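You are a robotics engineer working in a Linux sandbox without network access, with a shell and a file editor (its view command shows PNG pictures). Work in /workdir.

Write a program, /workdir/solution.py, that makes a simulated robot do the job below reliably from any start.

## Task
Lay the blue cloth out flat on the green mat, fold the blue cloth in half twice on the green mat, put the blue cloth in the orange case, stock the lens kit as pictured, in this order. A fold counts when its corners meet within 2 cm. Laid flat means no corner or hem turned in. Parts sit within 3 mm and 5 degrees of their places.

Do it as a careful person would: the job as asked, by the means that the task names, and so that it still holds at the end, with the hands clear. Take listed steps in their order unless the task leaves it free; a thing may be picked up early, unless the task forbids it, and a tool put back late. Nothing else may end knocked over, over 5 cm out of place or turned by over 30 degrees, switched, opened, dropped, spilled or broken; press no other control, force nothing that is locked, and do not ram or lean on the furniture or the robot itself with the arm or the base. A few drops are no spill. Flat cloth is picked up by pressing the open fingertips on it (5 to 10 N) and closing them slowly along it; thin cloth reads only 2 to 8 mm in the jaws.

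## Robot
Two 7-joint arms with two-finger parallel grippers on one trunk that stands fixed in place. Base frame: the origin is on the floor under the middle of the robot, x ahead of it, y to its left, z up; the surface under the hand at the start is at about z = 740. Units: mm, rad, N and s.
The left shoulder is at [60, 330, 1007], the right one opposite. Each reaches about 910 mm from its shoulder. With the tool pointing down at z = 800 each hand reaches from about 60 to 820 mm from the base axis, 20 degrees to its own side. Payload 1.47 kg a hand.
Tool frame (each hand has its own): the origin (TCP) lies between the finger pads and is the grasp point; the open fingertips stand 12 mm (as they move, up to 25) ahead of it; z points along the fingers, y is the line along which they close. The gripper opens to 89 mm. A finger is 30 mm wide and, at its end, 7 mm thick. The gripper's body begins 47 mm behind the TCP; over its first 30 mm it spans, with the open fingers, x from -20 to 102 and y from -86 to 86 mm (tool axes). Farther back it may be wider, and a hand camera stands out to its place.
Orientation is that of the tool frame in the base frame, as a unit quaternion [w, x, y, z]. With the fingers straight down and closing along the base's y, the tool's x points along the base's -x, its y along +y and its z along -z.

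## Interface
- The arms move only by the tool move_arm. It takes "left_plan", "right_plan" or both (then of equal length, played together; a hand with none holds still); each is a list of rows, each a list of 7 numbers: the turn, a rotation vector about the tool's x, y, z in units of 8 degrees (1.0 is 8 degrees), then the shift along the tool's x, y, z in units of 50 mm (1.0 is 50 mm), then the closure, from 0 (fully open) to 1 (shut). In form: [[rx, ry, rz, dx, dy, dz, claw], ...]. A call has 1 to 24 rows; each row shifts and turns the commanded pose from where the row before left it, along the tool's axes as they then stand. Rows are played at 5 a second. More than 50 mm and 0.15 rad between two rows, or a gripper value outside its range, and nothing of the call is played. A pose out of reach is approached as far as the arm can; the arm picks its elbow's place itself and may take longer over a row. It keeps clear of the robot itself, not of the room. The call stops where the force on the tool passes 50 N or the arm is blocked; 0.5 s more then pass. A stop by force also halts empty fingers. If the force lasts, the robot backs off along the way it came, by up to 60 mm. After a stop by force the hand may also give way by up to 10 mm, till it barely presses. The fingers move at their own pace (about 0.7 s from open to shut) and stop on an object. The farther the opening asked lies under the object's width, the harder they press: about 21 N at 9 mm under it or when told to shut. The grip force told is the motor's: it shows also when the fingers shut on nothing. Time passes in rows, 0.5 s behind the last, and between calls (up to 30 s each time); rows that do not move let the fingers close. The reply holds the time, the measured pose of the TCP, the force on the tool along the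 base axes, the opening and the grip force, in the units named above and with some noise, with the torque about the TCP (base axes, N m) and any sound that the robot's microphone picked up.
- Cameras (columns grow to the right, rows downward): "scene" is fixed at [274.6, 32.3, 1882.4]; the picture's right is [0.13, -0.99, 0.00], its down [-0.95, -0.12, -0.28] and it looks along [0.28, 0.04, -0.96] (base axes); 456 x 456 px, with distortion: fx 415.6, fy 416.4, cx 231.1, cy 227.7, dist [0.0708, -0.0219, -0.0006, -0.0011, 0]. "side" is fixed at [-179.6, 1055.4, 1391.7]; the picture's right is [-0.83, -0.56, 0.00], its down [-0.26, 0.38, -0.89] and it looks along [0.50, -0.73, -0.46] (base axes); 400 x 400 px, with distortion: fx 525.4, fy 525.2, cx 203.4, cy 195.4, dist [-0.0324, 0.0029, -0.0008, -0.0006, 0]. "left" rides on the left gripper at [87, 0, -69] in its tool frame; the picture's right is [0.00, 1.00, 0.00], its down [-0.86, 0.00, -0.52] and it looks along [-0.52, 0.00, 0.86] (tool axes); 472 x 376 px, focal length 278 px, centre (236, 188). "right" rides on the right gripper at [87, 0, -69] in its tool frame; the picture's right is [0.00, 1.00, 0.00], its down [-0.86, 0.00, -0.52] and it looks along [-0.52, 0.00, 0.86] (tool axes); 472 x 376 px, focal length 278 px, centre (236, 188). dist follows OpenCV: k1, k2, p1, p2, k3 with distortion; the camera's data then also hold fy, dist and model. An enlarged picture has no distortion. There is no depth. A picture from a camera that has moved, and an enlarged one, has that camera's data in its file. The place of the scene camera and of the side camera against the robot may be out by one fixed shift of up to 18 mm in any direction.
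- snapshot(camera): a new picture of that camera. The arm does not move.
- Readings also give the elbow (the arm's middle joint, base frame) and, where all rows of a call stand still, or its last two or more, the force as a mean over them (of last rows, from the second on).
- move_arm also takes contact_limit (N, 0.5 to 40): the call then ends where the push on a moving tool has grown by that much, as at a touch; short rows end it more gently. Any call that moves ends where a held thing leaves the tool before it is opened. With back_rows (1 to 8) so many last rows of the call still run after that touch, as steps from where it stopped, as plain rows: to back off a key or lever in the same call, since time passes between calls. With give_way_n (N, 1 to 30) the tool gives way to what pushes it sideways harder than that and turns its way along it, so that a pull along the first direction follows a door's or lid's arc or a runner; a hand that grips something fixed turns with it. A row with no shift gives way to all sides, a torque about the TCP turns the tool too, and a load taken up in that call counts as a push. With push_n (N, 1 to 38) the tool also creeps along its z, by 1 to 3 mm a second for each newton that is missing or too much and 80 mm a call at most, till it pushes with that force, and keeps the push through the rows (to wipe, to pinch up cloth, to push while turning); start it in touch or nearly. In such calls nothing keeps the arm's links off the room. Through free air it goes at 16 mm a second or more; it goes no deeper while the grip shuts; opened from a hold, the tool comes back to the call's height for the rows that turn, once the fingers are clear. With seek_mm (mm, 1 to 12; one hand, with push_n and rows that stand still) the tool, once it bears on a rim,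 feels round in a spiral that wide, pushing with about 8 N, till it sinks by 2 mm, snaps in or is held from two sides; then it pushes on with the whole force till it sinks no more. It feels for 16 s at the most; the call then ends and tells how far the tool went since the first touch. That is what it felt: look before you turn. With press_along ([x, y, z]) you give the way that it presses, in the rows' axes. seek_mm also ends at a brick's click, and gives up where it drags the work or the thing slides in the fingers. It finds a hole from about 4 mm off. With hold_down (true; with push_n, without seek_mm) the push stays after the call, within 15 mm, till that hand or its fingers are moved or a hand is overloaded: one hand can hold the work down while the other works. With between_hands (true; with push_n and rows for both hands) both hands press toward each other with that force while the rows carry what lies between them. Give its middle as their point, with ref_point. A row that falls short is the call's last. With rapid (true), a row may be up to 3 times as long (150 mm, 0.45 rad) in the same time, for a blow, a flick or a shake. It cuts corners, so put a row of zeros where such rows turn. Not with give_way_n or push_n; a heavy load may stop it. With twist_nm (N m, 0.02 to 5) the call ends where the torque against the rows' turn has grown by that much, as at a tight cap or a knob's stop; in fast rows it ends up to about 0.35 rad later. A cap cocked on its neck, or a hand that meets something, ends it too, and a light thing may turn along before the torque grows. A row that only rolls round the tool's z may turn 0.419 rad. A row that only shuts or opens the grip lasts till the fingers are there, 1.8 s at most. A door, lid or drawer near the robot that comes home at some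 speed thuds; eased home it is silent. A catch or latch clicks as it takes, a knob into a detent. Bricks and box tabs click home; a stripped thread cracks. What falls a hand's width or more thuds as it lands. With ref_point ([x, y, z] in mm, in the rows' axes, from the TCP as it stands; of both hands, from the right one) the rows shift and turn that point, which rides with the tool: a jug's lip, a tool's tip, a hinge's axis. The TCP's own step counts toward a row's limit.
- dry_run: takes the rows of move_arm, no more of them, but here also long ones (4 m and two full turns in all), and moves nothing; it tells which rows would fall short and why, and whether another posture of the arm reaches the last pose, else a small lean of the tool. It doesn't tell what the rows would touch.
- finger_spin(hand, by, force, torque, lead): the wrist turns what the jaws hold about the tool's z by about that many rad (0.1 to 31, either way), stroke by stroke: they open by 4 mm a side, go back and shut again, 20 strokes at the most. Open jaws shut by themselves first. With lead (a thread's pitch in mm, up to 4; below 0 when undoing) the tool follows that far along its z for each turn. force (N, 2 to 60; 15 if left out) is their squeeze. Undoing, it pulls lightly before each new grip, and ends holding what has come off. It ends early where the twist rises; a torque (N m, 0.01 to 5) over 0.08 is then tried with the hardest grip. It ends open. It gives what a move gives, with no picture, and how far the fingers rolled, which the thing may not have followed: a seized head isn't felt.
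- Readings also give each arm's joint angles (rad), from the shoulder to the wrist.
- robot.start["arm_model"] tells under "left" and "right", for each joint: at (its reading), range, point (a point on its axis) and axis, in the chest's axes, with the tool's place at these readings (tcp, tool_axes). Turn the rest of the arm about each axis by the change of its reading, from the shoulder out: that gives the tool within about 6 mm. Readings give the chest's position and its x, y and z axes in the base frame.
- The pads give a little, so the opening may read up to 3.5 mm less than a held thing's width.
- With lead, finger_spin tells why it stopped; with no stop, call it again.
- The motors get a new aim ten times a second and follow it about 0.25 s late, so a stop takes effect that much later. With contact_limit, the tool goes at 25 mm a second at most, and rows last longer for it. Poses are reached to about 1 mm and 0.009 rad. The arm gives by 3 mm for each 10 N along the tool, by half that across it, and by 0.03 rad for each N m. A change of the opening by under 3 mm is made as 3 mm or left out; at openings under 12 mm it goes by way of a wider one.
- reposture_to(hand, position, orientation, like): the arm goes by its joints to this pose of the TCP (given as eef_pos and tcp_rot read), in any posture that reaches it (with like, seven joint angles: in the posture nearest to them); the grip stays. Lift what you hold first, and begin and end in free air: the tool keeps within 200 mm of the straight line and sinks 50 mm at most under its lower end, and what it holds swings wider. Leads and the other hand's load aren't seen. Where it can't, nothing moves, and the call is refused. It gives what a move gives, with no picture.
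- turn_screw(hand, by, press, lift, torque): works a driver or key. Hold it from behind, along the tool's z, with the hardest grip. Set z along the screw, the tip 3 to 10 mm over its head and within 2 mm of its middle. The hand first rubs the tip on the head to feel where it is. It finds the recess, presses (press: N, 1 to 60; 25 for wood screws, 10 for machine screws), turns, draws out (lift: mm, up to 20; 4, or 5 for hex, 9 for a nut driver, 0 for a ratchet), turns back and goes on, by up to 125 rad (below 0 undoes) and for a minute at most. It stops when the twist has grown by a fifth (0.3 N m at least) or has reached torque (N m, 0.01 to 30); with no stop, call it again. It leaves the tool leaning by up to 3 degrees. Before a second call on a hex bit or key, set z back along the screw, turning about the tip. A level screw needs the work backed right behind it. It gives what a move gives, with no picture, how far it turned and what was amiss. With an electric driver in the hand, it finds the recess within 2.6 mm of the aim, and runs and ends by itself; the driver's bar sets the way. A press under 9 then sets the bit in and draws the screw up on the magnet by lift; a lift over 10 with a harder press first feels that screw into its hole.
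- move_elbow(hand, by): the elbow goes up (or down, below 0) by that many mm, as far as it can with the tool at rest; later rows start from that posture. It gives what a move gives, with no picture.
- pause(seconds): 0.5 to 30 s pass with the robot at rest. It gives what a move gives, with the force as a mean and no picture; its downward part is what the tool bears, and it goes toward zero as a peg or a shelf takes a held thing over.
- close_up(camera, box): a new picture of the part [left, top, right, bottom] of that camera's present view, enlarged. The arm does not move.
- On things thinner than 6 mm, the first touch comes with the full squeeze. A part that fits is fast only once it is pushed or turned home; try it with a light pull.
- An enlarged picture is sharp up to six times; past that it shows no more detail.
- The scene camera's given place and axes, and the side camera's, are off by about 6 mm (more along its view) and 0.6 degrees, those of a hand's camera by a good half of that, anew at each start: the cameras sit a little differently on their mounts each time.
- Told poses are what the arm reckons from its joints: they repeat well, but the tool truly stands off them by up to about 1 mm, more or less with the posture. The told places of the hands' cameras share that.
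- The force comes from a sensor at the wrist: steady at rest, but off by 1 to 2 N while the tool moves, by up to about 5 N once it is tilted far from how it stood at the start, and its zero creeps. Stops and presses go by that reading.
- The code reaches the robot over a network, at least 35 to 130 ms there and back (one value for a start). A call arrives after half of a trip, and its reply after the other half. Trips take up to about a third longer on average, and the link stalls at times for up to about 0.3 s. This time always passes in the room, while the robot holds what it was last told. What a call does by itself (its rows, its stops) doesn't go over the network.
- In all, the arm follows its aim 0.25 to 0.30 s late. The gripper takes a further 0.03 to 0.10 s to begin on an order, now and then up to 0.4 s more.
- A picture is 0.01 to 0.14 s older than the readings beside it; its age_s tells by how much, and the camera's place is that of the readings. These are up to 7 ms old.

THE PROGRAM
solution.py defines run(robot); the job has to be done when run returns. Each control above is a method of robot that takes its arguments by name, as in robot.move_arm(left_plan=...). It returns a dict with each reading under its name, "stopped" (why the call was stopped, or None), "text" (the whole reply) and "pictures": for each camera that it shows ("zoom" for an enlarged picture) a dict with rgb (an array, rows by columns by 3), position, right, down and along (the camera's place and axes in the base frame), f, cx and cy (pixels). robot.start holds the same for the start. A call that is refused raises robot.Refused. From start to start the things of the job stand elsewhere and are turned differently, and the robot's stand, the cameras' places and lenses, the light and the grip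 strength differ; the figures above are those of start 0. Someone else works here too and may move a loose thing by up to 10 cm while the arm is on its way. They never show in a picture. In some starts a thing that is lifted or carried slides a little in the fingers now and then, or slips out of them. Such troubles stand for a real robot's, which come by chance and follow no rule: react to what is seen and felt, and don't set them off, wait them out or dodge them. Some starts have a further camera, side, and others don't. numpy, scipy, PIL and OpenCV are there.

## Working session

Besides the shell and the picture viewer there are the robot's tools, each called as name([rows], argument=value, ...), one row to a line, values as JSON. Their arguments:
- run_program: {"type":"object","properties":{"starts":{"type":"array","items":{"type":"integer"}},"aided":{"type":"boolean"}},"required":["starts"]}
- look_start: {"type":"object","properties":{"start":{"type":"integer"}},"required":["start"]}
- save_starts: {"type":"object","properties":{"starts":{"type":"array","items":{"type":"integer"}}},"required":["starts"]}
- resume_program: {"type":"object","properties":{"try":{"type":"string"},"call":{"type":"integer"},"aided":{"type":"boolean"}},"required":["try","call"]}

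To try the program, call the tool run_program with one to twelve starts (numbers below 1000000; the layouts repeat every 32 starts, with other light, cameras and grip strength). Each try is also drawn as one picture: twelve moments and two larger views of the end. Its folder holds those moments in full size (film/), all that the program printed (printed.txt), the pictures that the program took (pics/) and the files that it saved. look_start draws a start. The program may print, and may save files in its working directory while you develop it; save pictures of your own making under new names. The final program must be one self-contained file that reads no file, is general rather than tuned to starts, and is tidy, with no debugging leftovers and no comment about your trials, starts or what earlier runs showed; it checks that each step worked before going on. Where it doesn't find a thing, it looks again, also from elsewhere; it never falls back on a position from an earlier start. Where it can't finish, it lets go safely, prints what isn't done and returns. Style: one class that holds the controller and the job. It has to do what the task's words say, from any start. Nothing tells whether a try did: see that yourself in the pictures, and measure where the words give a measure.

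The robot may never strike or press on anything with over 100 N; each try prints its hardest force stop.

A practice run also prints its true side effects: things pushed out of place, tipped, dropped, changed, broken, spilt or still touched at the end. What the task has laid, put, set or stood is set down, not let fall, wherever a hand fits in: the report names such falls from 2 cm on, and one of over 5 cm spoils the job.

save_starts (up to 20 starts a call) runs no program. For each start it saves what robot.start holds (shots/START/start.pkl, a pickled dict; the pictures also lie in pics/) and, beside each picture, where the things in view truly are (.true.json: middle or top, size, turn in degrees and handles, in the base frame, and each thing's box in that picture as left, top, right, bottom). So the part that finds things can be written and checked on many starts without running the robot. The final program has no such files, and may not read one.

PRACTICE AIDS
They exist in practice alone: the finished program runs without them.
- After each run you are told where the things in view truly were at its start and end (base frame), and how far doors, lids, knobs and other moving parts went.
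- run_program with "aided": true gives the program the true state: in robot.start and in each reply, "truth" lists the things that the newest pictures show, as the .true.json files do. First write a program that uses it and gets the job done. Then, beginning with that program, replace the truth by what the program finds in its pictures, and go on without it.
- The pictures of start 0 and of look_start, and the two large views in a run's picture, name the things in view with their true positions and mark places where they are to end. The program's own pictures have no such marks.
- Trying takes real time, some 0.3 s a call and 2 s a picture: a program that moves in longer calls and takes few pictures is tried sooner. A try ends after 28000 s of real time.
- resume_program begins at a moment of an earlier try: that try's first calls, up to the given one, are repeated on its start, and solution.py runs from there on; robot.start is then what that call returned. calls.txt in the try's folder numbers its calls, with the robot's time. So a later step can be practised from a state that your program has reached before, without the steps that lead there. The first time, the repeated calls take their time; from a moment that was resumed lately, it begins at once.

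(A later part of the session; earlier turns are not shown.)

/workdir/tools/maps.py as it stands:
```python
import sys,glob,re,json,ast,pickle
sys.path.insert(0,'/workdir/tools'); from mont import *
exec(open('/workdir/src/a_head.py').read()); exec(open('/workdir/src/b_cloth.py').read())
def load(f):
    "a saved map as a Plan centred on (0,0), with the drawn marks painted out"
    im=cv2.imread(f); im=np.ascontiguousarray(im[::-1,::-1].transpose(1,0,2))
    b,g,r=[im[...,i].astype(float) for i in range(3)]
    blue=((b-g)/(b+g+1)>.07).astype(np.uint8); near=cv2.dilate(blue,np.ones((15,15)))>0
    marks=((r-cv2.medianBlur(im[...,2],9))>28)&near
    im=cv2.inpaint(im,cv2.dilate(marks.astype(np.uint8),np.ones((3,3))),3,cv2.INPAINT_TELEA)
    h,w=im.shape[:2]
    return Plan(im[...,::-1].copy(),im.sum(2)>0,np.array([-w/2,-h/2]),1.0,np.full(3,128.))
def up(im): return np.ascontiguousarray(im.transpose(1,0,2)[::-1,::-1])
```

View /workdir/view/a.png

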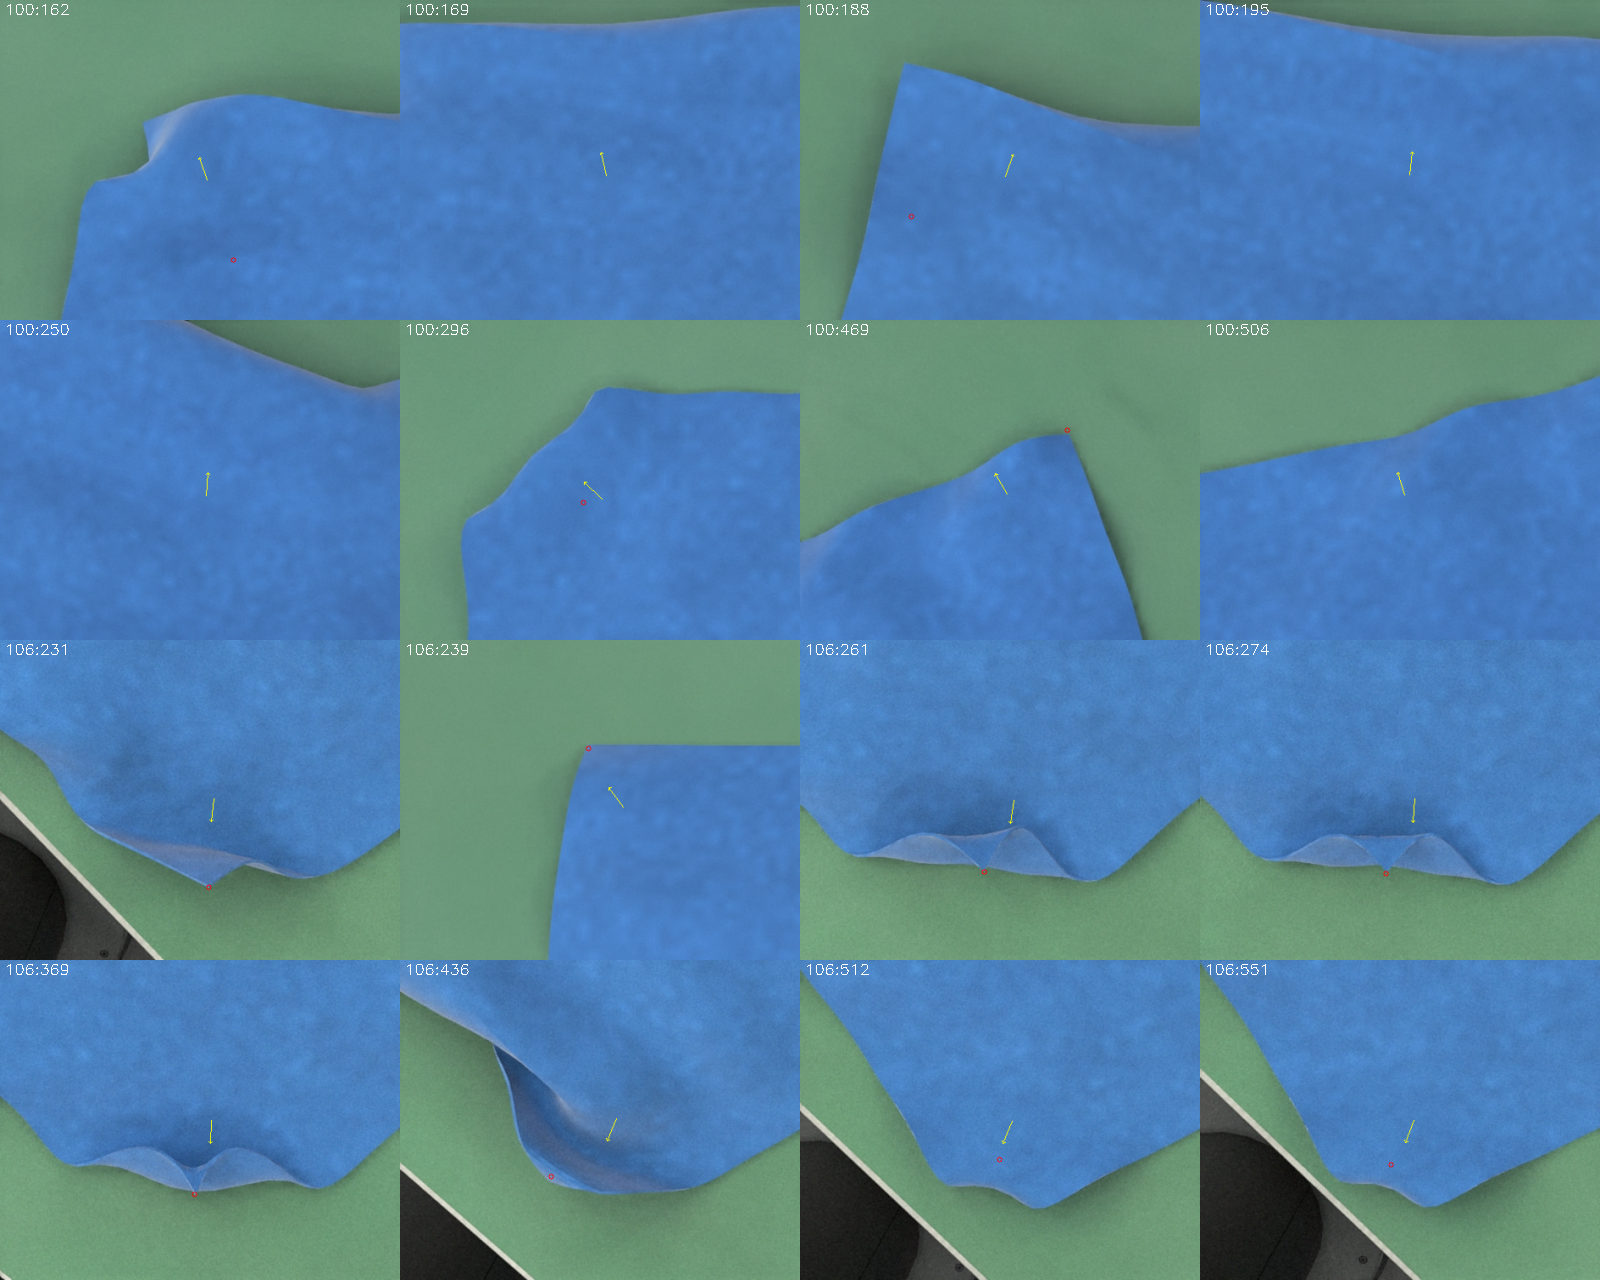

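```bash
cd /workdir && diff src_103/h_cloth.py src/h_cloth.py; sed -n '/^29[0-9] /,/^32[0-9] /p' runs/104_start100/log.txt | head -70 | cut -c1-220
```

```text
3a4,9
>     def hand_for(self, place):
>         """The hand that is to work at a place; the other one is parked."""
>         hand, other = HANDS if place[1] > max(self.case.centre[1] + 110, -150) else HANDS[::-1]
>         self.park(other)
>         return hand
> 
9,10c15
<             hand, other = HANDS if place[1] > max(self.case.centre[1] + 110, -150) else HANDS[::-1]
<             self.park(other)
---
>             hand = self.hand_for(place)
150,151c155,159
<     def widen(self, ends):
<         """Slide the two ends of the free hem apart; this pulls out the pleats that cross it."""
---
>     def widen(self, ends, again):
>         """Slide the two ends of the free hem apart; this pulls out the pleats that cross it.
> 
>         If that has to be done again, a side is likely turned over. Fingers farther in roll that back.
>         """
153,154c161,163
<         self.slide({hand: (ends[hand] - 16 * left * along + 16 * self.free_side * perp(along), share * lack * left * along, self.work.angle + 90)
<                     for (hand, left), share in zip(SIDE.items(), (0.6, 0.5))})
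---
>         inset, stroke = (16 + min(0.6 * lack, 26), min(lack, 50)) if again and lack < 75 else (16, 0.55 * lack)
>         self.slide({hand: (ends[hand] - inset * left * along + 16 * self.free_side * perp(along), stroke * left * along, self.work.angle + 90)
>                     for hand, left in SIDE.items()})
165a175,184
>     def flip_back(self, hand, tip, outward, depth, yaw):
>         """Sweep the shut fingertips just above the cloth, so that they catch a small flap's tip and turn it over."""
>         tilt = self.lean_for(hand, yaw, tip + 2 * depth * outward)[0]
>         self.opening[hand] = 0
>         self.touch_down(25, {hand: tip_pose(tip - 22 * outward, 0, yaw, tilt)})
>         level = tip_of(self.pose(hand))[2] - TABLE
>         arc = [(-22, 2), (-7, 2), (0, 4), (depth - 7, 7), (2 * depth, 3)]
>         self.move(step=5, **{hand: [tip_pose(tip + run * outward, level + rise, yaw, tilt) for run, rise in arc]})
>         self.move(**{hand: self.raised(hand, 130)})
> 
167,168c186,190
<         """Rub the spread cloth in from near a point of its edge and out again. What was curled under there stays behind."""
<         hand, other = HANDS if self.work.local(edge)[1] > -20 else HANDS[::-1]
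---
>         """Open the edge of the spread cloth where it is turned in.
> 
>         A flap on top is turned back. Else the cloth is rubbed in and out again, and what was curled under stays behind.
>         """
>         hand, other = HANDS if self.work.local(edge)[1] > -20 or edge[0] > 690 else HANDS[::-1]
170c192
<         self.note("unroll", lack)
---
>         tip = self.look_closely(hand, Frame(edge + 20 * inward, bearing(-inward)), inward).flap(edge, lack)
172c194,200
<         self.slide({hand: (edge + depth * inward, -(3 + lack / 2) * inward, yaw)}, back=min(25 + lack, 55))
---
>         self.note("unroll" if tip is None else "v", lack, 0 if tip is None else dist(tip, edge))
>         if tip is None:
>             self.slide({hand: (edge + depth * inward, -(3 + lack / 2) * inward, yaw)}, back=min(25 + lack, 55))
>         elif (width := (tip - edge) @ inward) < 20:
>             self.flip_back(hand, tip, -inward, width + 2, yaw)
>         else:
>             self.slide({hand: (tip - 4 * inward, -2 * width * inward, yaw)})
189c217
<         self.move(step=15, **{hand: self.pose(hand) - [*45 * self.axes(hand)[:, 2], 0, 0, 0] for hand in hands})
---
>         self.move(step=15, within=35, **{hand: self.pose(hand) - [*45 * self.axes(hand)[:, 2], 0, 0, 0] for hand in hands})
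228a257,259
>         if self.corner_grip and cloth.plan.sample(cloth.mask, self.corner_grip[0]):
>             grips.append((-1, *self.corner_grip))
>         self.corner_grip = None
253,255c284,285
<         points, depths = cloth.inner_points()
<         away, yaw = np.linalg.norm(points - tip, axis=1), self.work.angle + 66
<         for point in points[np.argsort(away + 9 * np.maximum(away - 34, 0) - 4 * np.minimum(depths, 25))[:200]]:
---
>         yaw = self.work.angle + 66
>         for point in cloth.grips_behind(tip):
270c300
<             self.cloth_place = (tip + held) / 2
---
>             self.cloth_place, self.corner_grip = (tip + held) / 2, (cloth.grips_behind(tip)[0], unit(held - tip))
305c335
<         if last == "stuck" or done.count("laid") > 3 or not (ends or cloth.is_spread()):
---
>         if last == "stuck" or not cloth.is_spread() and (not ends or done.count("laid") > 3) or done.count("laid") > 5:
316c346
<             self.widen(ends)
---
>             self.widen(ends, "widened" in done)
290 t675 move<slide<unroll L[723, 316, 127, -46, 0, 0] F[0, 0, 0] w0.0 q[-0.0, 0.8, 0.0, -0.0, -0.8] 
291 t679 move<look_down<look_at_cloth L[524, 164, 459, 0, 19, 0] F[-1, 0, 0] w88.9 q[0.2, -0.1, 0.2, -0.1, 0.4] 
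293 close_up [[727, 41, 747], [437, 48, 741], [450, 337, 746], [714, 310, 741]] 0.97 748.0
## LOOK open 0.97 gaps [265, 269, 289, 290, 381, 405] sides [295.0, 301.0] gap 23 area 0.96 top 8.0
294 t683 move<look_closely<unroll L[627, 246, 100, -2, 36, 0] F[-1, 0, 0] w88.9 q[0.3, 0.3, -0.2, -0.7, 0.8] 
296 close_up [[727, 41, 747], [437, 48, 741], [450, 337, 746], [714, 310, 741]] 0.97 748.0
## note unroll 18.27 0
297 t687 move<touch_down<slide L[722, 313, 25, -46, 0, 0] F[0, 0, 0] w0.0 q[-0.2, 0.9, 0.4, -0.3, -0.6] 
298 t689 feel<touch_down<slide L[723, 312, 1, -46, 0, 0] F[0, 0, 1] w0.0 q[-0.2, 0.9, 0.3, -0.3, -0.6] stopped in row 4 (left hand): the force on the tool changed by as much as was asked; the commanded p
299 t693 slide<unroll<smooth L[730, 320, 1, -46, 0, 0] F[-1, -1, 3] w0.0 q[-0.2, 1.0, 0.3, -0.3, -0.6] 
300 t695 move<slide<unroll L[730, 321, 128, -46, 0, 0] F[0, 0, 0] w0.0 q[-0.2, 0.8, 0.4, -0.3, -0.7] 
301 t699 move<look_down<look_at_cloth L[523, 166, 460, 0, 19, 0] F[0, 0, 0] w88.9 q[-0.1, -0.1, 0.5, -0.1, 0.3] 
303 close_up [[733, 47, 747], [443, 53, 741], [455, 341, 746], [719, 317, 741]] 0.98 748.0
## LOOK open 0.98 gaps [265, 270, 288, 290, 381, 404] sides [295.0, 300.0] gap 23 area 0.96 top 8.0
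304 t703 move<look_closely<unroll L[632, 254, 101, -2, 37, 0] F[-1, 0, 0] w88.9 q[-0.1, 0.3, 0.1, -1.2, 1.1] 
306 close_up [[733, 47, 747], [443, 53, 741], [455, 341, 746], [719, 317, 741]] 0.98 748.0
## note unroll 17.9 0
307 t707 move<touch_down<slide L[714, 307, 24, -47, 0, 0] F[0, 0, 0] w0.0 q[-0.4, 0.9, 0.6, -0.6, -0.5] 
308 t709 feel<touch_down<slide L[713, 308, 1, -47, 0, 0] F[0, 0, 1] w0.0 q[-0.4, 1.0, 0.6, -0.6, -0.5] stopped in row 4 (left hand): the force on the tool changed by as much as was asked; the commanded p
309 t713 slide<unroll<smooth L[722, 316, 0, -47, 0, 0] F[-2, -1, 3] w0.0 q[-0.3, 1.0, 0.6, -0.6, -0.5] 
310 t715 move<slide<unroll L[721, 316, 128, -47, 0, 0] F[0, 0, 0] w0.0 q[-0.3, 0.8, 0.6, -0.5, -0.6] 
311 t718 move<look_down<look_at_cloth L[525, 164, 459, 0, 19, 0] F[-1, 0, 1] w88.9 q[-0.5, -0.1, 0.8, -0.0, 0.3] 
313 close_up [[739, 53, 747], [450, 59, 741], [462, 348, 746], [727, 323, 741]] 0.98 750.0
## LOOK open 0.98 gaps [266, 270, 289, 289, 382, 404] sides [294.0, 301.0] gap 23 area 0.96 top 10.0
314 t721 move<look_closely<unroll L[637, 262, 101, -1, 37, 0] F[-1, 0, 0] w88.9 q[-0.3, 0.3, 0.3, -1.3, 1.2] 
316 close_up [[739, 53, 747], [450, 59, 741], [462, 348, 746], [727, 323, 741]] 0.98 750.0
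## note unroll 18.51 0
317 t726 move<touch_down<slide L[732, 326, 25, -48, 0, 0] F[0, 0, 0] w0.0 q[-0.4, 1.1, 0.8, -0.7, -0.5] 
318 t728 feel<touch_down<slide L[732, 326, 1, -48, 0, 0] F[0, 0, 1] w0.0 q[-0.4, 1.1, 0.8, -0.7, -0.5] stopped in row 4 (left hand): the force on the tool changed by as much as was asked; the commanded p
319 t732 slide<unroll<smooth L[741, 334, 1, -48, 0, 0] F[-1, -1, 3] w0.0 q[-0.4, 1.1, 0.7, -0.7, -0.5] 
320 t733 move<slide<unroll L[741, 335, 128, -48, 0, 0] F[0, -1, 0] w0.0 q[-0.4, 1.0, 0.8, -0.6, -0.6] 
```

```bash
cd /workdir && cat > tools/t_unroll.py <<'EOF'
import sys,glob,re
for f in sorted(glob.glob('runs/*/printed.txt')):
    run=int(f.split('/')[1][:3])
    if run<int(sys.argv[1]): continue
    t=open(f).read().strip().split('\n')[-1]
    for m in re.finditer(r'(?:\d+ )(?:(?:x|g|e|!|u[\d/]+|v[\d/]+|\d+) )*?u[\d/]+ (?:(?:x|g|e|!|u[\d/]+|v[\d/]+|\d+) )*[A-Z]',t): print(f.split('/')[1],m.group(0))
EOF
python3 tools/t_unroll.py 92
```

```text
093_start20 80 g 95 g 94 x 97 u36 85 x 98 F
093_start21 87 g 97 u57 83 x 88 u34 77 x 82 A
093_start25 2 81 g 93 g 94 u43 T
093_start26 83 g 97 x 96 u40 84 x 97 x 100 u35 87 x 100 A
093_start26 85 g 99 u45 86 x 96 u43 82 x 95 u44 84 x 96 u39 84 x 96 A
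093_start28 83 g 98 u41 85 x 98 g 98 F
099_start44 83 e 90 u27 u24 93 x 99 F
099_start47 91 g 97 u21 u8 98 u19 u7 99 u19 98 u18 99 u18 99 u18 99 u17 T
102_start72 79 g 96 u9 u7 e 97 x 99 F
102_start72 85 g 96 u11 u6 97 x 99 F
102_start74 84 g 98 u11 u7 99 F
102_start74 83 g 98 u13 u7 98 F
102_start92 82 g 98 u12 99 x 99 F
103_start68 2 82 g 94 x 94 x 95 x 96 u15 u15 98 x 96 u12 u6 96 x 97 F
103_start87 2 84 g 89 u22 u21 86 u45 u32 92 u31 u29 T
103_start89 77 g 91 g 92 u41 u19 89 x 95 u19 u14 93 x 94 x 98 F
103_start91 80 g 91 x 95 u21 u7 97 u15 u10 T
103_start93 2 76 g 92 u41 u18 88 u42 u38 86 x 81 g 91 u25 u13 ! 93 u17 u7 96 u14 u9 98 u11 98 u11 100 u11 99 u10 98 u11 99 T
103_start93 85 g 97 x 100 u16 u11 98 u14 u11 98 u11 u10 100 u11 u10 100 u13 u11 100 u12 u11 100 A
103_start93 2 84 g 94 x 95 g 95 x 96 x 97 u12 u12 ! 96 x 97 x 98 F
103_start96 84 g 98 x 98 u9 97 x 97 u10 96 x 95 u11 u8 96 x 96 F
104_start100 2 79 g 88 u54/0 u42/0 90 x 88 u32/0 u26/0 90 x 89 u29/0 u25/0 91 x 91 u32/0 u23/0 ! 93 T
104_start100 86 g 98 u18/0 97 u18/0 98 u17/0 98 u18/0 98 u18/0 98 u17/0 e 98 u17/0 97 ! 97 ! 97 ! 97 D
104_start100 80 g 95 u27/0 u9/0 97 x 95 g 96 u14/0 u7/0 95 e u14/0 e u8/0 97 u14/0 97 u11/0 u6/0 97 u12/0 e 97 u11/0 97 u12/0 98 A
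104_start101 84 g 96 u16/0 u15/0 e 99 x 100 F
104_start102 2 81 g 94 u17/0 u12/0 e 96 u11/0 u8/0 96 u18/0 u12/0 e 96 x 99 F
104_start104 80 g 97 u13/0 u12/0 T
104_start105 75 g 94 u15/0 u14/0 89 ! 89 ! 89 ! 89 D
104_start106 3 84 g 94 u31/0 u12/0 98 g e 98 u32/0 e 98 u31/0 98 u31/0 98 u30/0 e 98 u32/0 97 g 99 u32/0 98 u30/0 e 98 u27/0 98 u27/0 98 u30/0 e 97 u29/0 u7/0 93 T
104_start106 77 g 90 u32/0 u29/0 92 u27/0 u12/0 95 u16/0 u12/0 96 u14/0 u12/0 97 u13/0 u9/0 98 u12/0 u7/0 99 u11/0 100 g 99 u12/0 100 u10/0 100 u10/0 100 u10/0 100 u10/0 100 u11/0 100 u10/0 100 ! 100 ! 100 ! 100 D
104_start110 78 g 91 u45/0 u29/0 93 u46/0 u7/0 95 u38/0 u6/0 95 g 98 u15/0 98 F
104_start111 76 g 97 u14/0 u10/0 98 u9/0 99 u8/0 98 u8/0 98 u8/0 99 u8/0 98 u9/0 98 A
104_start111 2 89 g 100 u11/0 u6/0 99 u10/0 99 u10/0 100 g 100 F
104_start111 81 g 96 u14/0 u13/0 e 96 u12/0 u9/0 97 u10/0 u7/0 98 u10/0 98 u9/0 98 u8/0 98 u8/0 97 A
```

```bash
cd /workdir && cat tools/t_looks.py; for s in 102 108 110; do echo "== $s"; awk '/## fold_once/{p=14} p>0{print; p--}' runs/104_start$s/log.txt | cut -c1-250 | head -0;  grep -A32 '## fold_once' runs/104_start$s/log.txt | grep -v '^--' | cut -c1-230 | sed -n '1,26p'; done
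```

```text
exec(open('/workdir/tools/maps.py').read())
ims=[];L=[]; per=int(sys.argv[1])
for spec in sys.argv[2:]:
    run,s,a=spec.split(':'); d=glob.glob('runs/%s_start%s'%(run,s))[0]; lines=open(d+'/log.txt').read().split('\n'); k=0
    for f in sorted(glob.glob(d+'/v*.jpg'),key=lambda f:int(f.split('/')[-1].split('_')[1])):
        n=int(f.split('/')[-1].split('_')[1])
        if n<int(a) or k>=per: continue
        i=[j for j,l in enumerate(lines) if l.startswith('%d '%n)][0]; nxt=[l.split()[2 if 'note' in l else 1][:7] for l in lines[i+2:i+14] if l.startswith('##')][:1]
        C=re.search(r'(\[\[.*\]\])',lines[i]); z=[c[2]-740 for c in ast.literal_eval(C[1])] if C else ''
        ims.append((lambda im:im[im.shape[0]//2-240:im.shape[0]//2+230,im.shape[0]//2-235:im.shape[0]//2+235])(cv2.imread(f))); L.append('%s:%d %s %s'%(s,n,*(nxt or ['']),str(z).replace(' ',''))); k+=1
    for _ in range(per-k): ims.append(np.zeros((9,9,3),np.uint8)); L.append('')
cv2.imwrite('view/a.png',montage(ims,per,L,(1960//per,1960//per)))
== 102
## fold_once
352 t840 move<fold_once<pack_cloth L[602, 317, 150, 83, 0, 0] F[0, 0, -1] w88.8 q[-0.0, 0.3, 0.1, -0.0, 1.5] R[568, 62, 150, 83, 0, 0] F[0, 0, 0] w88.8 q[0.6, 0.6, 0.1, -0.1, -0.8] 
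354 snapshot [[455, 354, 746], [745, 318, 741], [707, 28, 741], [419, 62, 741]] 0.99 749.0
356 snapshot [[455, 354, 746], [745, 318, 741], [707, 28, 741], [419, 62, 741]] 0.99 749.0
357 t844 move<touch_down<pinch L[598, 315, 19, 82, 0, 0] F[-1, -1, 0] w49.6 q[-0.0, 0.5, 0.1, -0.0, 1.5] R[564, 71, 19, 83, 0, 0] F[0, 0, 0] w49.9 q[0.6, 0.8, 0.1, -0.1, -0.7] 
358 t846 feel<touch_down<pinch L[600, 315, 0, 83, 0, 0] F[-1, 0, 0] w49.9 q[-0.0, 0.5, 0.1, -0.0, 1.5] stopped in row 4 (left hand): the force on the tool changed by as much as was asked; the commanded p
359 t848 feel<touch_down<pinch R[564, 71, -1, 83, 0, 0] F[0, 0, 1] w49.9 q[0.6, 0.8, 0.1, -0.1, -0.7] stopped in row 4 (right hand): the force on the tool changed by as much as was asked; the commanded 
360 t852 pinch<fold_once<pack_cloth L[599, 315, 1, 83, 0, 0] F[-2, 1, 6] w1.9 q[-0.0, 0.5, 0.1, -0.0, 1.5] R[565, 72, 1, 83, 0, 0] F[-1, 0, 7] w8.3 q[0.6, 0.8, 0.1, -0.1, -0.7] 
361 t853 move<pinch<fold_once L[598, 315, 20, 83, 0, 0] F[0, -1, -1] w1.9 q[-0.0, 0.5, 0.1, -0.0, 1.5] R[564, 70, 19, 83, 0, 0] F[-1, 0, -1] w2.4 q[0.6, 0.8, 0.1, -0.1, -0.7] 
362 t855 move<fold_once<pack_cloth L[598, 315, 149, 83, 0, 0] F[0, -1, -1] w1.9 q[-0.0, 0.3, 0.1, -0.0, 1.5] R[564, 71, 150, 83, 0, 0] F[0, 0, -1] w2.4 q[0.6, 0.7, 0.1, -0.1, -0.7] 
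363 t858 move<carry<fold_once L[385, 212, 75, 90, 0, 0] F[0, -1, -1] w1.9 q[0.1, -0.2, 0.2, 0.1, 1.9] R[384, -35, 77, 90, 0, 0] F[0, 1, 0] w2.4 q[0.6, 0.1, 0.2, -0.0, -0.8] 
364 t863 move<carry<fold_once L[590, 170, 18, 74, 0, 32] F[-1, 0, 0] w1.9 q[0.2, 1.1, 0.1, -0.1, 1.6] R[523, -68, 18, 74, 0, 31] F[0, 0, 0] w2.4 q[0.3, 0.8, 0.1, 0.3, -1.0] 
365 t864 set_jaws<slip_off<fold_once L[590, 170, 18, 74, 0, 32] F[-1, 0, 0] w24.0 q[0.2, 1.1, 0.1, -0.1, 1.6] R[522, -68, 17, 74, 0, 32] F[-1, 0, 0] w24.3 q[0.3, 0.8, 0.1, 0.3, -1.0] 
366 t865 move<slip_off<fold_once L[603, 166, 42, 74, 0, 32] F[-1, 0, 0] w24.0 q[0.3, 1.3, 0.1, -0.1, 1.6] R[540, -73, 47, 74, 0, 32] F[-1, 0, 0] w24.3 q[0.3, 0.8, 0.1, 0.3, -1.0]  left hand out of reach, approached as far as the a
367 t867 move<put_cloth_down<free_hands L[603, 165, 130, 74, 0, 26] F[-1, 0, 0] w24.0 q[0.3, 0.9, 0.1, -0.0, 1.6] R[540, -72, 129, 74, 0, 32] F[-1, 0, 0] w24.3 q[0.3, 0.8, 0.1, 0.3, -1.0] 
368 t871 move<park<hand_for R[379, -330, 296, 20, 0, 0] F[-1, 0, 0] w88.8 q[0.1, -0.5, -0.1, -0.0, -0.3] 
369 t875 move<look_down<look_at_cloth L[428, 88, 460, 0, 19, 0] F[0, 0, -1] w88.8 q[0.4, -0.2, 0.2, -0.2, 0.6] 
371 close_up [[470, 217, 746], [472, 221, 747], [398, -61, 746], [426, -71, 741]] 0.51 771.0
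## LOOK open 0.51 gaps [4, 30, 287, 291, 291, 295] sides [149.0, 297.0] gap 7 area 0.48 top 31.0
## corners [[-73, 142, 6], [-72, 147, 7], [-73, -145, 6], [-43, -147, 1]] Frame(centre=array([504.9,  60.8]), angle=-14.611962440760614) case [-242.3 -164.6]
## fold_again
372 t878 move<measure_strip<fold_again L[553, 47, 150, -15, 0, 0] F[0, 0, -1] w88.8 q[0.4, 0.4, 0.1, -0.1, 0.3] 
374 snapshot [[470, 217, 746], [472, 221, 747], [398, -61, 746], [426, -71, 741]] 0.51 771.0
## note Frame(centre=array([573.4,  43.2]), angle=-14.590388717445961) -148.73 -149.33 -18.91
375 t881 move<fold_again<pack_cloth L[587, -22, 190, -14, 0, 0] F[0, 0, -1] w88.8 q[0.5, 0.6, 0.2, -0.1, 0.4] 
376 t886 move<clamp_overhang<fold_again R[409, -53, 31, -90, 0, 33] F[-1, 0, 0] w80.0 q[-1.0, -0.6, 2.0, 0.5, 2.2] 
== 108
## fold_once
188 t456 move<fold_once<pack_cloth L[567, 302, 150, 80, 0, 0] F[0, 0, 0] w88.8 q[-0.0, 0.2, 0.1, -0.0, 1.5] R[524, 48, 151, 80, 0, 0] F[0, 0, 0] w88.8 q[0.4, 0.5, 0.3, -0.2, -0.6] 
190 snapshot [[423, 346, 741], [710, 290, 752], [662, 5, 741], [378, 54, 746]] 0.98 752.0
192 snapshot [[423, 346, 741], [710, 290, 752], [662, 5, 741], [378, 54, 746]] 0.98 752.0
193 t461 move<touch_down<pinch L[567, 294, 20, 80, 0, 0] F[0, 0, 0] w50.0 q[0.0, 0.4, 0.1, -0.0, 1.5] R[523, 51, 19, 81, 0, 0] F[0, 0, 0] w49.6 q[0.4, 0.7, 0.3, -0.3, -0.6] 
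194 t463 feel<touch_down<pinch L[567, 293, -1, 80, 0, 0] F[0, 0, 1] w50.0 q[0.0, 0.4, 0.1, -0.0, 1.5] stopped in row 4 (left hand): the force on the tool changed by as much as was asked; the commanded p
195 t465 feel<touch_down<pinch R[523, 52, 0, 81, 0, 0] F[0, 1, 1] w50.0 q[0.4, 0.7, 0.3, -0.3, -0.6] stopped in row 4 (right hand): the force on the tool changed by as much as was asked; the commanded 
196 t468 pinch<fold_once<pack_cloth L[570, 293, 1, 81, 1, -1] F[2, 0, 6] w2.0 q[0.0, 0.4, 0.1, -0.1, 1.5] R[524, 53, 1, 80, 0, 0] F[-1, 0, 7] w2.0 q[0.5, 0.7, 0.3, -0.3, -0.5] 
197 t470 move<pinch<fold_once L[567, 293, 20, 80, 0, 0] F[0, 0, 0] w2.0 q[0.0, 0.4, 0.1, -0.0, 1.5] R[524, 53, 21, 80, 0, 0] F[0, 1, 0] w2.0 q[0.4, 0.7, 0.3, -0.3, -0.6] 
198 t472 move<fold_once<pack_cloth L[567, 293, 150, 81, 0, 0] F[0, 0, 0] w2.0 q[0.0, 0.2, 0.1, -0.0, 1.5] R[523, 52, 149, 80, 0, 0] F[0, 1, 0] w2.0 q[0.4, 0.5, 0.3, -0.2, -0.6] 
199 t476 move<carry<fold_once L[334, 213, 75, 90, 0, 0] F[0, 0, 0] w2.0 q[0.2, -0.4, 0.3, 0.1, 1.9] R[334, -35, 75, 90, 0, 0] F[0, 1, 0] w2.0 q[0.4, -0.0, 0.5, 0.0, -0.8] 
200 t480 move<carry<fold_once L[540, 169, 18, 74, 0, 32] F[-1, 0, 0] w2.0 q[0.2, 0.9, 0.2, -0.1, 1.7] R[473, -67, 18, 74, 0, 32] F[-1, 1, 1] w2.0 q[0.2, 0.7, 0.3, 0.2, -1.0] 
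201 t481 set_jaws<slip_off<fold_once L[540, 170, 17, 74, -1, 32] F[-1, 0, 0] w24.0 q[0.2, 0.9, 0.2, -0.1, 1.7] R[473, -67, 18, 74, 0, 32] F[-1, 1, 1] w24.0 q[0.2, 0.7, 0.3, 0.2, -1.0] 
202 t482 move<slip_off<fold_once L[562, 163, 56, 74, -1, 32] F[-1, 0, 0] w24.0 q[0.2, 0.9, 0.2, -0.1, 1.7] R[496, -74, 57, 74, 0, 32] F[-1, 1, 0] w24.0 q[0.1, 0.7, 0.3, 0.2, -1.0] 
203 t483 move<put_cloth_down<free_hands L[563, 163, 130, 74, 0, 32] F[-1, 0, 1] w24.0 q[0.2, 0.9, 0.2, -0.1, 1.7] R[495, -74, 130, 74, 0, 32] F[-1, 1, 1] w24.0 q[0.1, 0.6, 0.3, 0.2, -0.9] 
204 t487 move<park<hand_for R[379, -330, 295, 20, 0, 0] F[0, 1, 0] w88.8 q[-0.2, -0.6, 0.1, 0.1, -0.4] 
205 t491 move<look_down<look_at_cloth L[376, 93, 459, -5, 19, 0] F[0, 0, 0] w88.8 q[0.4, -0.4, 0.2, -0.1, 0.6] 
207 close_up [[405, 229, 741], [442, 231, 741], [343, -47, 737], [343, -59, 741]] 0.52 755.0
## LOOK open 0.52 gaps [12, 37, 282, 294, 295, 306] sides [163.0, 306.0] gap 15 area 0.51 top 15.0
## corners [[-81, 143, 1], [-46, 154, 1], [-71, -140, -3], [-68, -151, 1]] Frame(centre=array([446.9,  70.1]), angle=-14.769218493159762) case [-386.6 -152.2]
## TELL The cloth does not lie neatly folded: it is opened again.
## draw_out
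## note doubt -1
208 t495 move<touch_down<pinch L[431, 182, 59, 30, 0, 0] F[0, 0, 0] w50.0 q[0.2, 0.0, 0.1, -0.0, 0.9] 
209 t499 feel<touch_down<pinch L[432, 180, -1, 30, 0, 0] F[0, 0, 1] w50.0 q[0.2, 0.2, 0.1, -0.1, 1.0] stopped in row 8 (left hand): the force on the tool changed by as much as was asked; the commanded p
210 t508 pinch<take_anywhere<draw_out L[433, 179, 1, 30, 0, 0] F[-2, 0, 8] w6.4 q[0.2, 0.2, 0.1, -0.1, 0.9] 
== 110
## fold_once
243 t578 move<fold_once<pack_cloth L[592, 133, 150, 88, 0, 0] F[0, 0, 0] w88.8 q[0.5, 0.4, -0.1, 0.1, 1.8] R[581, -124, 148, 88, 0, 1] F[-1, -1, 0] w88.4 q[0.3, 0.4, 0.1, -0.0, -1.1] 
245 snapshot [[725, -150, 744], [430, -133, 753], [445, 154, 747], [735, 146, 741]] 1.0 753.0
247 snapshot [[725, -150, 744], [430, -133, 753], [445, 154, 747], [735, 146, 741]] 1.0 753.0
248 t582 move<touch_down<pinch L[589, 132, 20, 88, 0, 0] F[0, 0, 1] w49.6 q[0.5, 0.6, -0.1, 0.1, 1.8] R[574, -120, 19, 88, 0, 0] F[0, -1, 0] w50.4 q[0.3, 0.5, 0.1, -0.1, -1.1] 
249 t584 feel<touch_down<pinch L[590, 132, -1, 88, 0, 0] F[0, 0, 2] w49.6 q[0.5, 0.6, -0.1, 0.1, 1.8] stopped in row 4 (left hand): the force on the tool changed by as much as was asked; the commanded p
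250 t586 feel<touch_down<pinch R[575, -120, -1, 88, 0, 0] F[0, -1, 1] w50.4 q[0.3, 0.6, 0.1, -0.1, -1.1] stopped in row 4 (right hand): the force on the tool changed by as much as was asked; the commanded 
251 t595 pinch<fold_once<pack_cloth L[590, 131, 1, 88, 0, 0] F[-2, 0, 7] w2.1 q[0.5, 0.6, -0.1, 0.1, 1.8] R[576, -118, 1, 88, 0, 0] F[-3, -1, 7] w7.1 q[0.3, 0.6, 0.1, -0.1, -1.1] 
252 t597 move<pinch<fold_once L[590, 132, 21, 88, 0, 0] F[0, 0, 0] w2.1 q[0.5, 0.6, -0.1, 0.1, 1.8] R[575, -120, 21, 88, 0, 0] F[0, -1, 0] w2.1 q[0.3, 0.5, 0.1, -0.1, -1.1] 
253 t599 move<fold_once<pack_cloth L[590, 132, 151, 88, 0, 0] F[0, 0, 0] w2.1 q[0.5, 0.4, -0.1, 0.1, 1.9] R[575, -120, 151, 88, 0, 0] F[-1, -1, 0] w2.1 q[0.3, 0.3, 0.1, -0.1, -1.1] 
254 t603 move<carry<fold_once L[334, 216, 75, 90, 0, 0] F[0, 0, 0] w2.1 q[0.5, -0.4, -0.1, -0.1, 2.0] R[334, -37, 75, 90, 0, 0] F[0, -1, 0] w2.1 q[0.5, -0.0, 0.4, 0.0, -0.8] 
255 t608 move<carry<fold_once L[541, 173, 18, 74, 0, 32] F[0, 0, 0] w2.1 q[0.4, 0.9, -0.1, 0.1, 1.5] R[472, -67, 19, 74, 0, 31] F[0, 0, 0] w2.1 q[0.2, 0.7, 0.2, 0.2, -1.0] 
256 t609 set_jaws<slip_off<fold_once L[541, 173, 18, 74, 0, 32] F[0, 0, 0] w23.9 q[0.4, 0.9, -0.1, 0.1, 1.5] R[472, -67, 19, 74, 0, 31] F[0, 0, 0] w23.9 q[0.2, 0.7, 0.2, 0.2, -1.0] 
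257 t610 move<slip_off<fold_once L[564, 166, 57, 74, 0, 32] F[0, 0, 0] w23.9 q[0.4, 0.9, -0.1, 0.1, 1.5] R[494, -74, 57, 74, 0, 31] F[0, 0, -1] w23.9 q[0.2, 0.7, 0.2, 0.2, -1.0] 
258 t611 move<put_cloth_down<free_hands L[564, 166, 129, 74, 0, 32] F[0, 0, 0] w23.9 q[0.4, 0.9, -0.1, 0.1, 1.5] R[494, -74, 130, 74, 0, 32] F[0, 0, -1] w23.9 q[0.2, 0.6, 0.2, 0.2, -0.9] 
259 t614 move<park<hand_for R[380, -330, 295, 20, 0, 0] F[-1, -1, 0] w88.8 q[-0.1, -0.5, 0.1, 0.0, -0.4] 
260 t618 move<look_down<look_at_cloth L[377, 91, 460, 0, 19, 0] F[0, 0, 1] w88.8 q[0.8, -0.4, -0.0, -0.2, 0.8] 
262 close_up [[325, -42, 736], [355, -53, 754], [427, 225, 747], [428, 234, 747]] 0.52 758.0
## LOOK open 0.52 gaps [9, 36, 286, 287, 294, 296] sides [165.0, 303.0] gap 19 area 0.50 top 18.0
## corners [[-86, -145, -4], [-54, -146, 14], [-65, 140, 7], [-67, 149, 7]] Frame(centre=array([448.7,  71.7]), angle=-16.812966196414138) case [-495.  -276.2]
## TELL The cloth does not lie neatly folded: it is opened again.
## draw_out
## note doubt -1
263 t623 move<touch_down<pinch L[457, 187, 59, 28, 0, 0] F[0, 0, 0] w50.0 q[0.6, 0.1, -0.2, 0.0, 0.8] 
264 t626 feel<touch_down<pinch L[458, 186, 0, 28, 0, 0] F[0, 0, 2] w50.0 q[0.6, 0.2, -0.3, 0.1, 0.7] stopped in row 8 (left hand): the force on the tool changed by as much as was asked; the commanded p
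265 t631 pinch<take_anywhere<draw_out L[459, 186, 1, 28, 0, 0] F[0, 0, 6] w2.1 q[0.6, 0.2, -0.3, 0.1, 0.7] 
```

```bash
cd /workdir && sed -n '/pocket microscope/,$p' runs/104_start107/log.txt | head -48 | cut -c1-260; ls runs/104_start107/pics | tail -40 | tr '\n' ' '
```

```text
## note pocket microscope 1.47 False 0 None [466. -58.] TRUE [467.0, -59.0, 764.0] 0 -133.0
54 t96 move<grasp<pick R[466, -58, 60, 34, 0, 0] F[0, 0, 0] w46.4 q[0.4, 0.3, 0.2, -0.1, 0.1] 
55 t98 feel<grasp<pick R[466, -58, 30, 33, 0, 0] F[0, 0, 0] w46.4 q[0.4, 0.3, 0.2, -0.1, 0.1] 
56 t99 set_jaws<grasp<pick R[466, -58, 30, 33, 0, 0] F[0, 0, 0] w0.0 q[0.4, 0.3, 0.2, -0.1, 0.1] 
## TELL Making room: the pocket microscope is not in the fingers.
57 t100 set_jaws<release<recover L[400, 481, 295, 20, 0, 0] F[-1, 0, 0] w88.9 q[-0.2, -0.4, -0.2, -0.1, 0.0] 
58 t101 move<release<recover L[400, 481, 295, 20, 0, 0] F[-1, 0, 0] w88.9 q[-0.2, -0.4, -0.2, -0.1, 0.0] 
59 t102 set_jaws<release<recover R[466, -58, 30, 33, 0, 0] F[0, 0, 0] w38.6 q[0.4, 0.3, 0.2, -0.1, 0.1] 
60 t104 move<release<recover R[466, -58, 130, 33, 0, 0] F[0, 0, 0] w38.6 q[0.3, 0.1, 0.3, -0.0, 0.0] 
61 t107 move<hover<locate R[467, -58, 130, 104, 0, 0] F[0, 0, 0] w88.5 q[0.2, 0.2, 0.4, -0.1, -1.2] 
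63 snapshot [[654, 384, 745], [633, 294, 740], [643, 172, 741], [775, 247, 741]] 0.23 811.0
## note pocket microscope 0.02 True 0.93 Frame(centre=array([ 530., -120.]), angle=np.float64(138.0)) [ 487. -114.] TRUE [526.0, -117.0, 752.0] 87 -128.0
64 t112 move<hover<locate R[530, -120, 129, 44, 0, 0] F[0, 0, 0] w88.5 q[0.2, 0.2, 0.2, -0.1, -0.3] 
66 snapshot [[654, 384, 745], [633, 294, 740], [643, 172, 741], [775, 247, 741]] 0.23 811.0
## note pocket microscope 0.02 True 0.97 Frame(centre=array([ 525., -116.]), angle=np.float64(138.0)) [ 508. -122.] TRUE [526.0, -117.0, 752.0] 87 -128.0
67 t118 move<grasp<pick R[524, -116, 59, -42, 0, 0] F[0, 0, 0] w46.8 q[0.4, 0.3, 0.0, -0.0, 1.2] 
68 t120 feel<grasp<pick R[525, -116, 45, -42, 0, 0] F[0, 0, 0] w46.8 q[0.4, 0.4, 0.0, -0.0, 1.2] stopped in row 3 (right hand): the force on the tool changed by as much as was asked; the commanded 
## TELL Making room: the fingers met something at the pocket microscope.
69 t120 set_jaws<release<recover L[400, 481, 295, 20, 0, 0] F[0, 0, 0] w88.9 q[-0.2, -0.4, -0.2, -0.1, 0.0] 
70 t121 move<release<recover L[400, 481, 295, 20, 0, 0] F[0, 0, 0] w88.9 q[-0.2, -0.4, -0.2, -0.1, 0.0] 
71 t122 set_jaws<release<recover R[525, -116, 44, -42, 0, 0] F[0, 0, 0] w46.8 q[0.4, 0.4, 0.0, -0.0, 1.2] 
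72 t124 move<release<recover R[524, -116, 130, -42, 0, 0] F[0, 0, 0] w46.8 q[0.4, 0.2, 0.0, -0.0, 1.2] 
73 t127 move<hover<locate R[525, -117, 130, 45, 0, 0] F[0, 0, 0] w88.9 q[0.3, 0.2, 0.2, -0.0, -0.3] 
75 snapshot [[654, 384, 745], [633, 294, 740], [643, 172, 741], [775, 247, 741]] 0.23 811.0
## note pocket microscope 0.01 True 0.97 Frame(centre=array([ 526. , -116.5]), angle=np.float64(138.0)) [445. -16.] TRUE [526.0, -117.0, 752.0] 87 -128.0
76 t134 move<grasp<pick R[526, -116, 58, -42, 0, 0] F[0, 0, 0] w47.2 q[0.4, 0.3, -0.0, 0.0, 1.2] 
77 t135 feel<grasp<pick R[527, -116, 45, -42, 0, 0] F[0, 0, 0] w47.2 q[0.4, 0.4, -0.0, 0.0, 1.2] stopped in row 3 (right hand): the force on the tool changed by as much as was asked; the commanded 
## TELL Making room: the fingers met something at the pocket microscope.
78 t136 set_jaws<release<recover L[400, 481, 295, 20, 0, 0] F[0, 0, 0] w88.9 q[-0.2, -0.4, -0.2, -0.1, 0.0] 
79 t137 move<release<recover L[400, 481, 295, 20, 0, 0] F[0, 0, 0] w88.9 q[-0.2, -0.4, -0.2, -0.1, 0.0] 
80 t138 set_jaws<release<recover R[527, -116, 45, -42, 0, 0] F[0, 0, 0] w47.2 q[0.4, 0.4, -0.0, 0.0, 1.2] 
81 t140 move<release<recover R[526, -116, 130, -42, 0, 0] F[0, 0, 0] w47.2 q[0.4, 0.2, -0.0, 0.0, 1.2] 
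82 t143 move<hover<locate R[527, -116, 130, 45, 0, 0] F[0, 0, 0] w88.9 q[0.3, 0.2, 0.1, -0.0, -0.3] 
84 snapshot [[654, 384, 745], [633, 294, 740], [643, 172, 741], [775, 247, 741]] 0.23 811.0
## note pocket microscope 0.01 True 0.97 Frame(centre=array([ 525.5, -116.5]), angle=np.float64(138.0)) [ 507. -119.] TRUE [526.0, -117.0, 752.0] 87 -128.0
85 t149 move<grasp<pick R[525, -117, 58, -42, 0, 0] F[0, 0, 0] w46.8 q[0.5, 0.3, -0.0, 0.0, 1.1] 
86 t151 feel<grasp<pick R[526, -116, 45, -42, 0, 0] F[0, 0, 0] w46.8 q[0.5, 0.4, -0.0, 0.0, 1.1] stopped in row 3 (right hand): the force on the tool changed by as much as was asked; the commanded 
## TELL Making room: the fingers met something at the pocket microscope.
87 t152 set_jaws<release<recover L[400, 481, 295, 20, 0, 0] F[-1, 0, 0] w88.9 q[-0.2, -0.4, -0.2, -0.1, 0.0] 
88 t153 move<release<recover L[400, 481, 295, 20, 0, 0] F[-1, 0, 0] w88.9 q[-0.2, -0.4, -0.2, -0.1, 0.0] 
89 t154 set_jaws<release<recover R[525, -116, 45, -42, 0, 0] F[0, 0, 0] w46.8 q[0.5, 0.4, -0.0, 0.0, 1.1] 
90 t155 move<release<recover R[525, -116, 130, -42, 0, 0] F[0, 0, 0] w46.8 q[0.5, 0.2, -0.0, 0.0, 1.1] 
91 t159 move<hover<locate R[526, -117, 130, 45, 0, 0] F[0, 0, 0] w88.9 q[0.3, 0.2, 0.1, -0.0, -0.3] 
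93 snapshot [[654, 384, 745], [633, 294, 740], [643, 172, 741], [775, 247, 741]] 0.23 811.0
## note pocket microscope 0.01 True 0.97 Frame(centre=array([ 525.5, -116.5]), angle=np.float64(138.0)) [ 442. -229.] TRUE [526.0, -117.0, 752.0] 87 -128.0
94 t165 move<grasp<pick R[526, -116, 58, -42, 0, 0] F[0, 0, 0] w46.8 q[0.5, 0.3, -0.1, 0.0, 1.1] 
95 t167 feel<grasp<pick R[526, -116, 45, -42, 0, 0] F[0, 0, 1] w46.8 q[0.5, 0.4, -0.1, 0.0, 1.1] stopped in row 3 (right hand): the force on the tool changed by as much as was asked; the commanded 
## TELL Making room: the fingers met something at the pocket microscope.
016_left.json 016_left.png 021_right.json 021_right.png 025_right.json 025_right.png 029_right.json 029_right.png 031_zoom.json 031_zoom.png 046_right.json 046_right.png 048_zoom.json 048_zoom.png 063_right.json 063_right.png 065_zoom.json 065_zoom.png 078_right.json 078_right.png 081_right.json 081_right.png 092_right.json 092_right.png 103_right.json 103_right.png 114_right.json 114_right.png 124_right.json 124_right.png 135_right.json 135_right.png 145_right.json 145_right.png 155_right.json 155_right.png 165_right.json 165_right.png 175_right.json 175_right.png 
```

```bash
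cd /workdir && python3 tools/t_close.py unroll 104:111:0,1,2,6,9,12,13,18 104:110:0,1,2,4,6 104:102:0,1,4 104:105 104:104; for s in 100 110 111 106 101 102; do grep -m1 -B3 'note unroll' runs/104_start$s/log.txt | cut -c1-150; done
```

```text
## LOOK open 0.88 gaps [210, 266, 285, 288, 320, 411] sides [294.0, 302.0] gap 55 area 0.86 top 18.0
160 t375 move<look_closely<unroll L[584, 290, 99, -1, 40, 0] F[-1, 0, 0] w88.9 q[-0.3, 0.2, 0.3, -2.2, 2.1] 
162 close_up [[701, 46, 746], [420, 96, 741], [462, 381, 745], [660, 309, 743]] 0.88 758.0
## note unroll 54.71 0
327 t804 move<park<unroll L[400, 480, 295, 20, 0, 0] F[0, 0, 0] w88.8 q[0.5, -0.5, -0.7, -0.3, 0.3] 
328 t806 move<look_closely<unroll R[471, -152, 136, 27, 3, 0] F[-1, -1, 0] w88.8 q[0.1, -0.0, 0.3, 0.0, -0.1] 
330 close_up [[692, -184, 748], [442, -100, 756], [443, 150, 741], [731, 98, 741]] 0.91 758.0
## note unroll 45.67 0
## LOOK open 0.97 gaps [271, 283, 283, 292, 395, 403] sides [296.0, 298.0] gap 18 area 0.95 top 16.0
172 t388 move<look_closely<unroll L[401, 235, 133, -8, 5, 0] F[0, 0, 1] w88.8 q[0.2, -0.3, 0.1, 0.0, 0.1] 
174 close_up [[416, 8, 741], [707, 34, 741], [677, 316, 741], [407, 291, 740]] 0.97 756.0
## note unroll 14.84 0
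228 t555 move<park<unroll L[400, 480, 294, 20, 0, 0] F[0, 0, 0] w89.0 q[-0.1, -0.4, -0.3, -0.1, 0.0] 
229 t559 move<look_closely<unroll R[406, 92, 136, 52, 2, 0] F[-1, 0, 0] w89.0 q[0.3, 0.4, 0.7, -0.3, 0.2] 
231 close_up [[368, 357, 742], [653, 345, 741], [652, 61, 741], [391, 92, 771]] 0.94 771.0
## note unroll 31.32 0
## LOOK open 0.96 gaps [275, 280, 280, 284, 375, 415] sides [294.0, 303.0] gap 21 area 0.94 top 13.0
153 t343 move<look_closely<unroll L[547, 224, 101, -5, 35, 0] F[0, 0, 0] w88.8 q[-0.1, 0.1, 0.2, -1.3, 1.3] 
155 close_up [[657, 9, 745], [374, 35, 750], [370, 310, 750], [650, 289, 749]] 0.96 753.0
## note unroll 16.13 0
## LOOK open 0.94 gaps [270, 277, 279, 283, 374, 410] sides [296.0, 294.0] gap 18 area 0.91 top 13.0
283 t676 move<look_closely<unroll L[621, 240, 102, -3, 35, 0] F[0, 0, 0] w88.3 q[0.2, 0.2, -0.2, -0.8, 0.8] 
285 close_up [[437, 346, 747], [711, 302, 741], [701, 32, 746], [423, 63, 741]] 0.94 753.0
## note unroll 17.95 0
```

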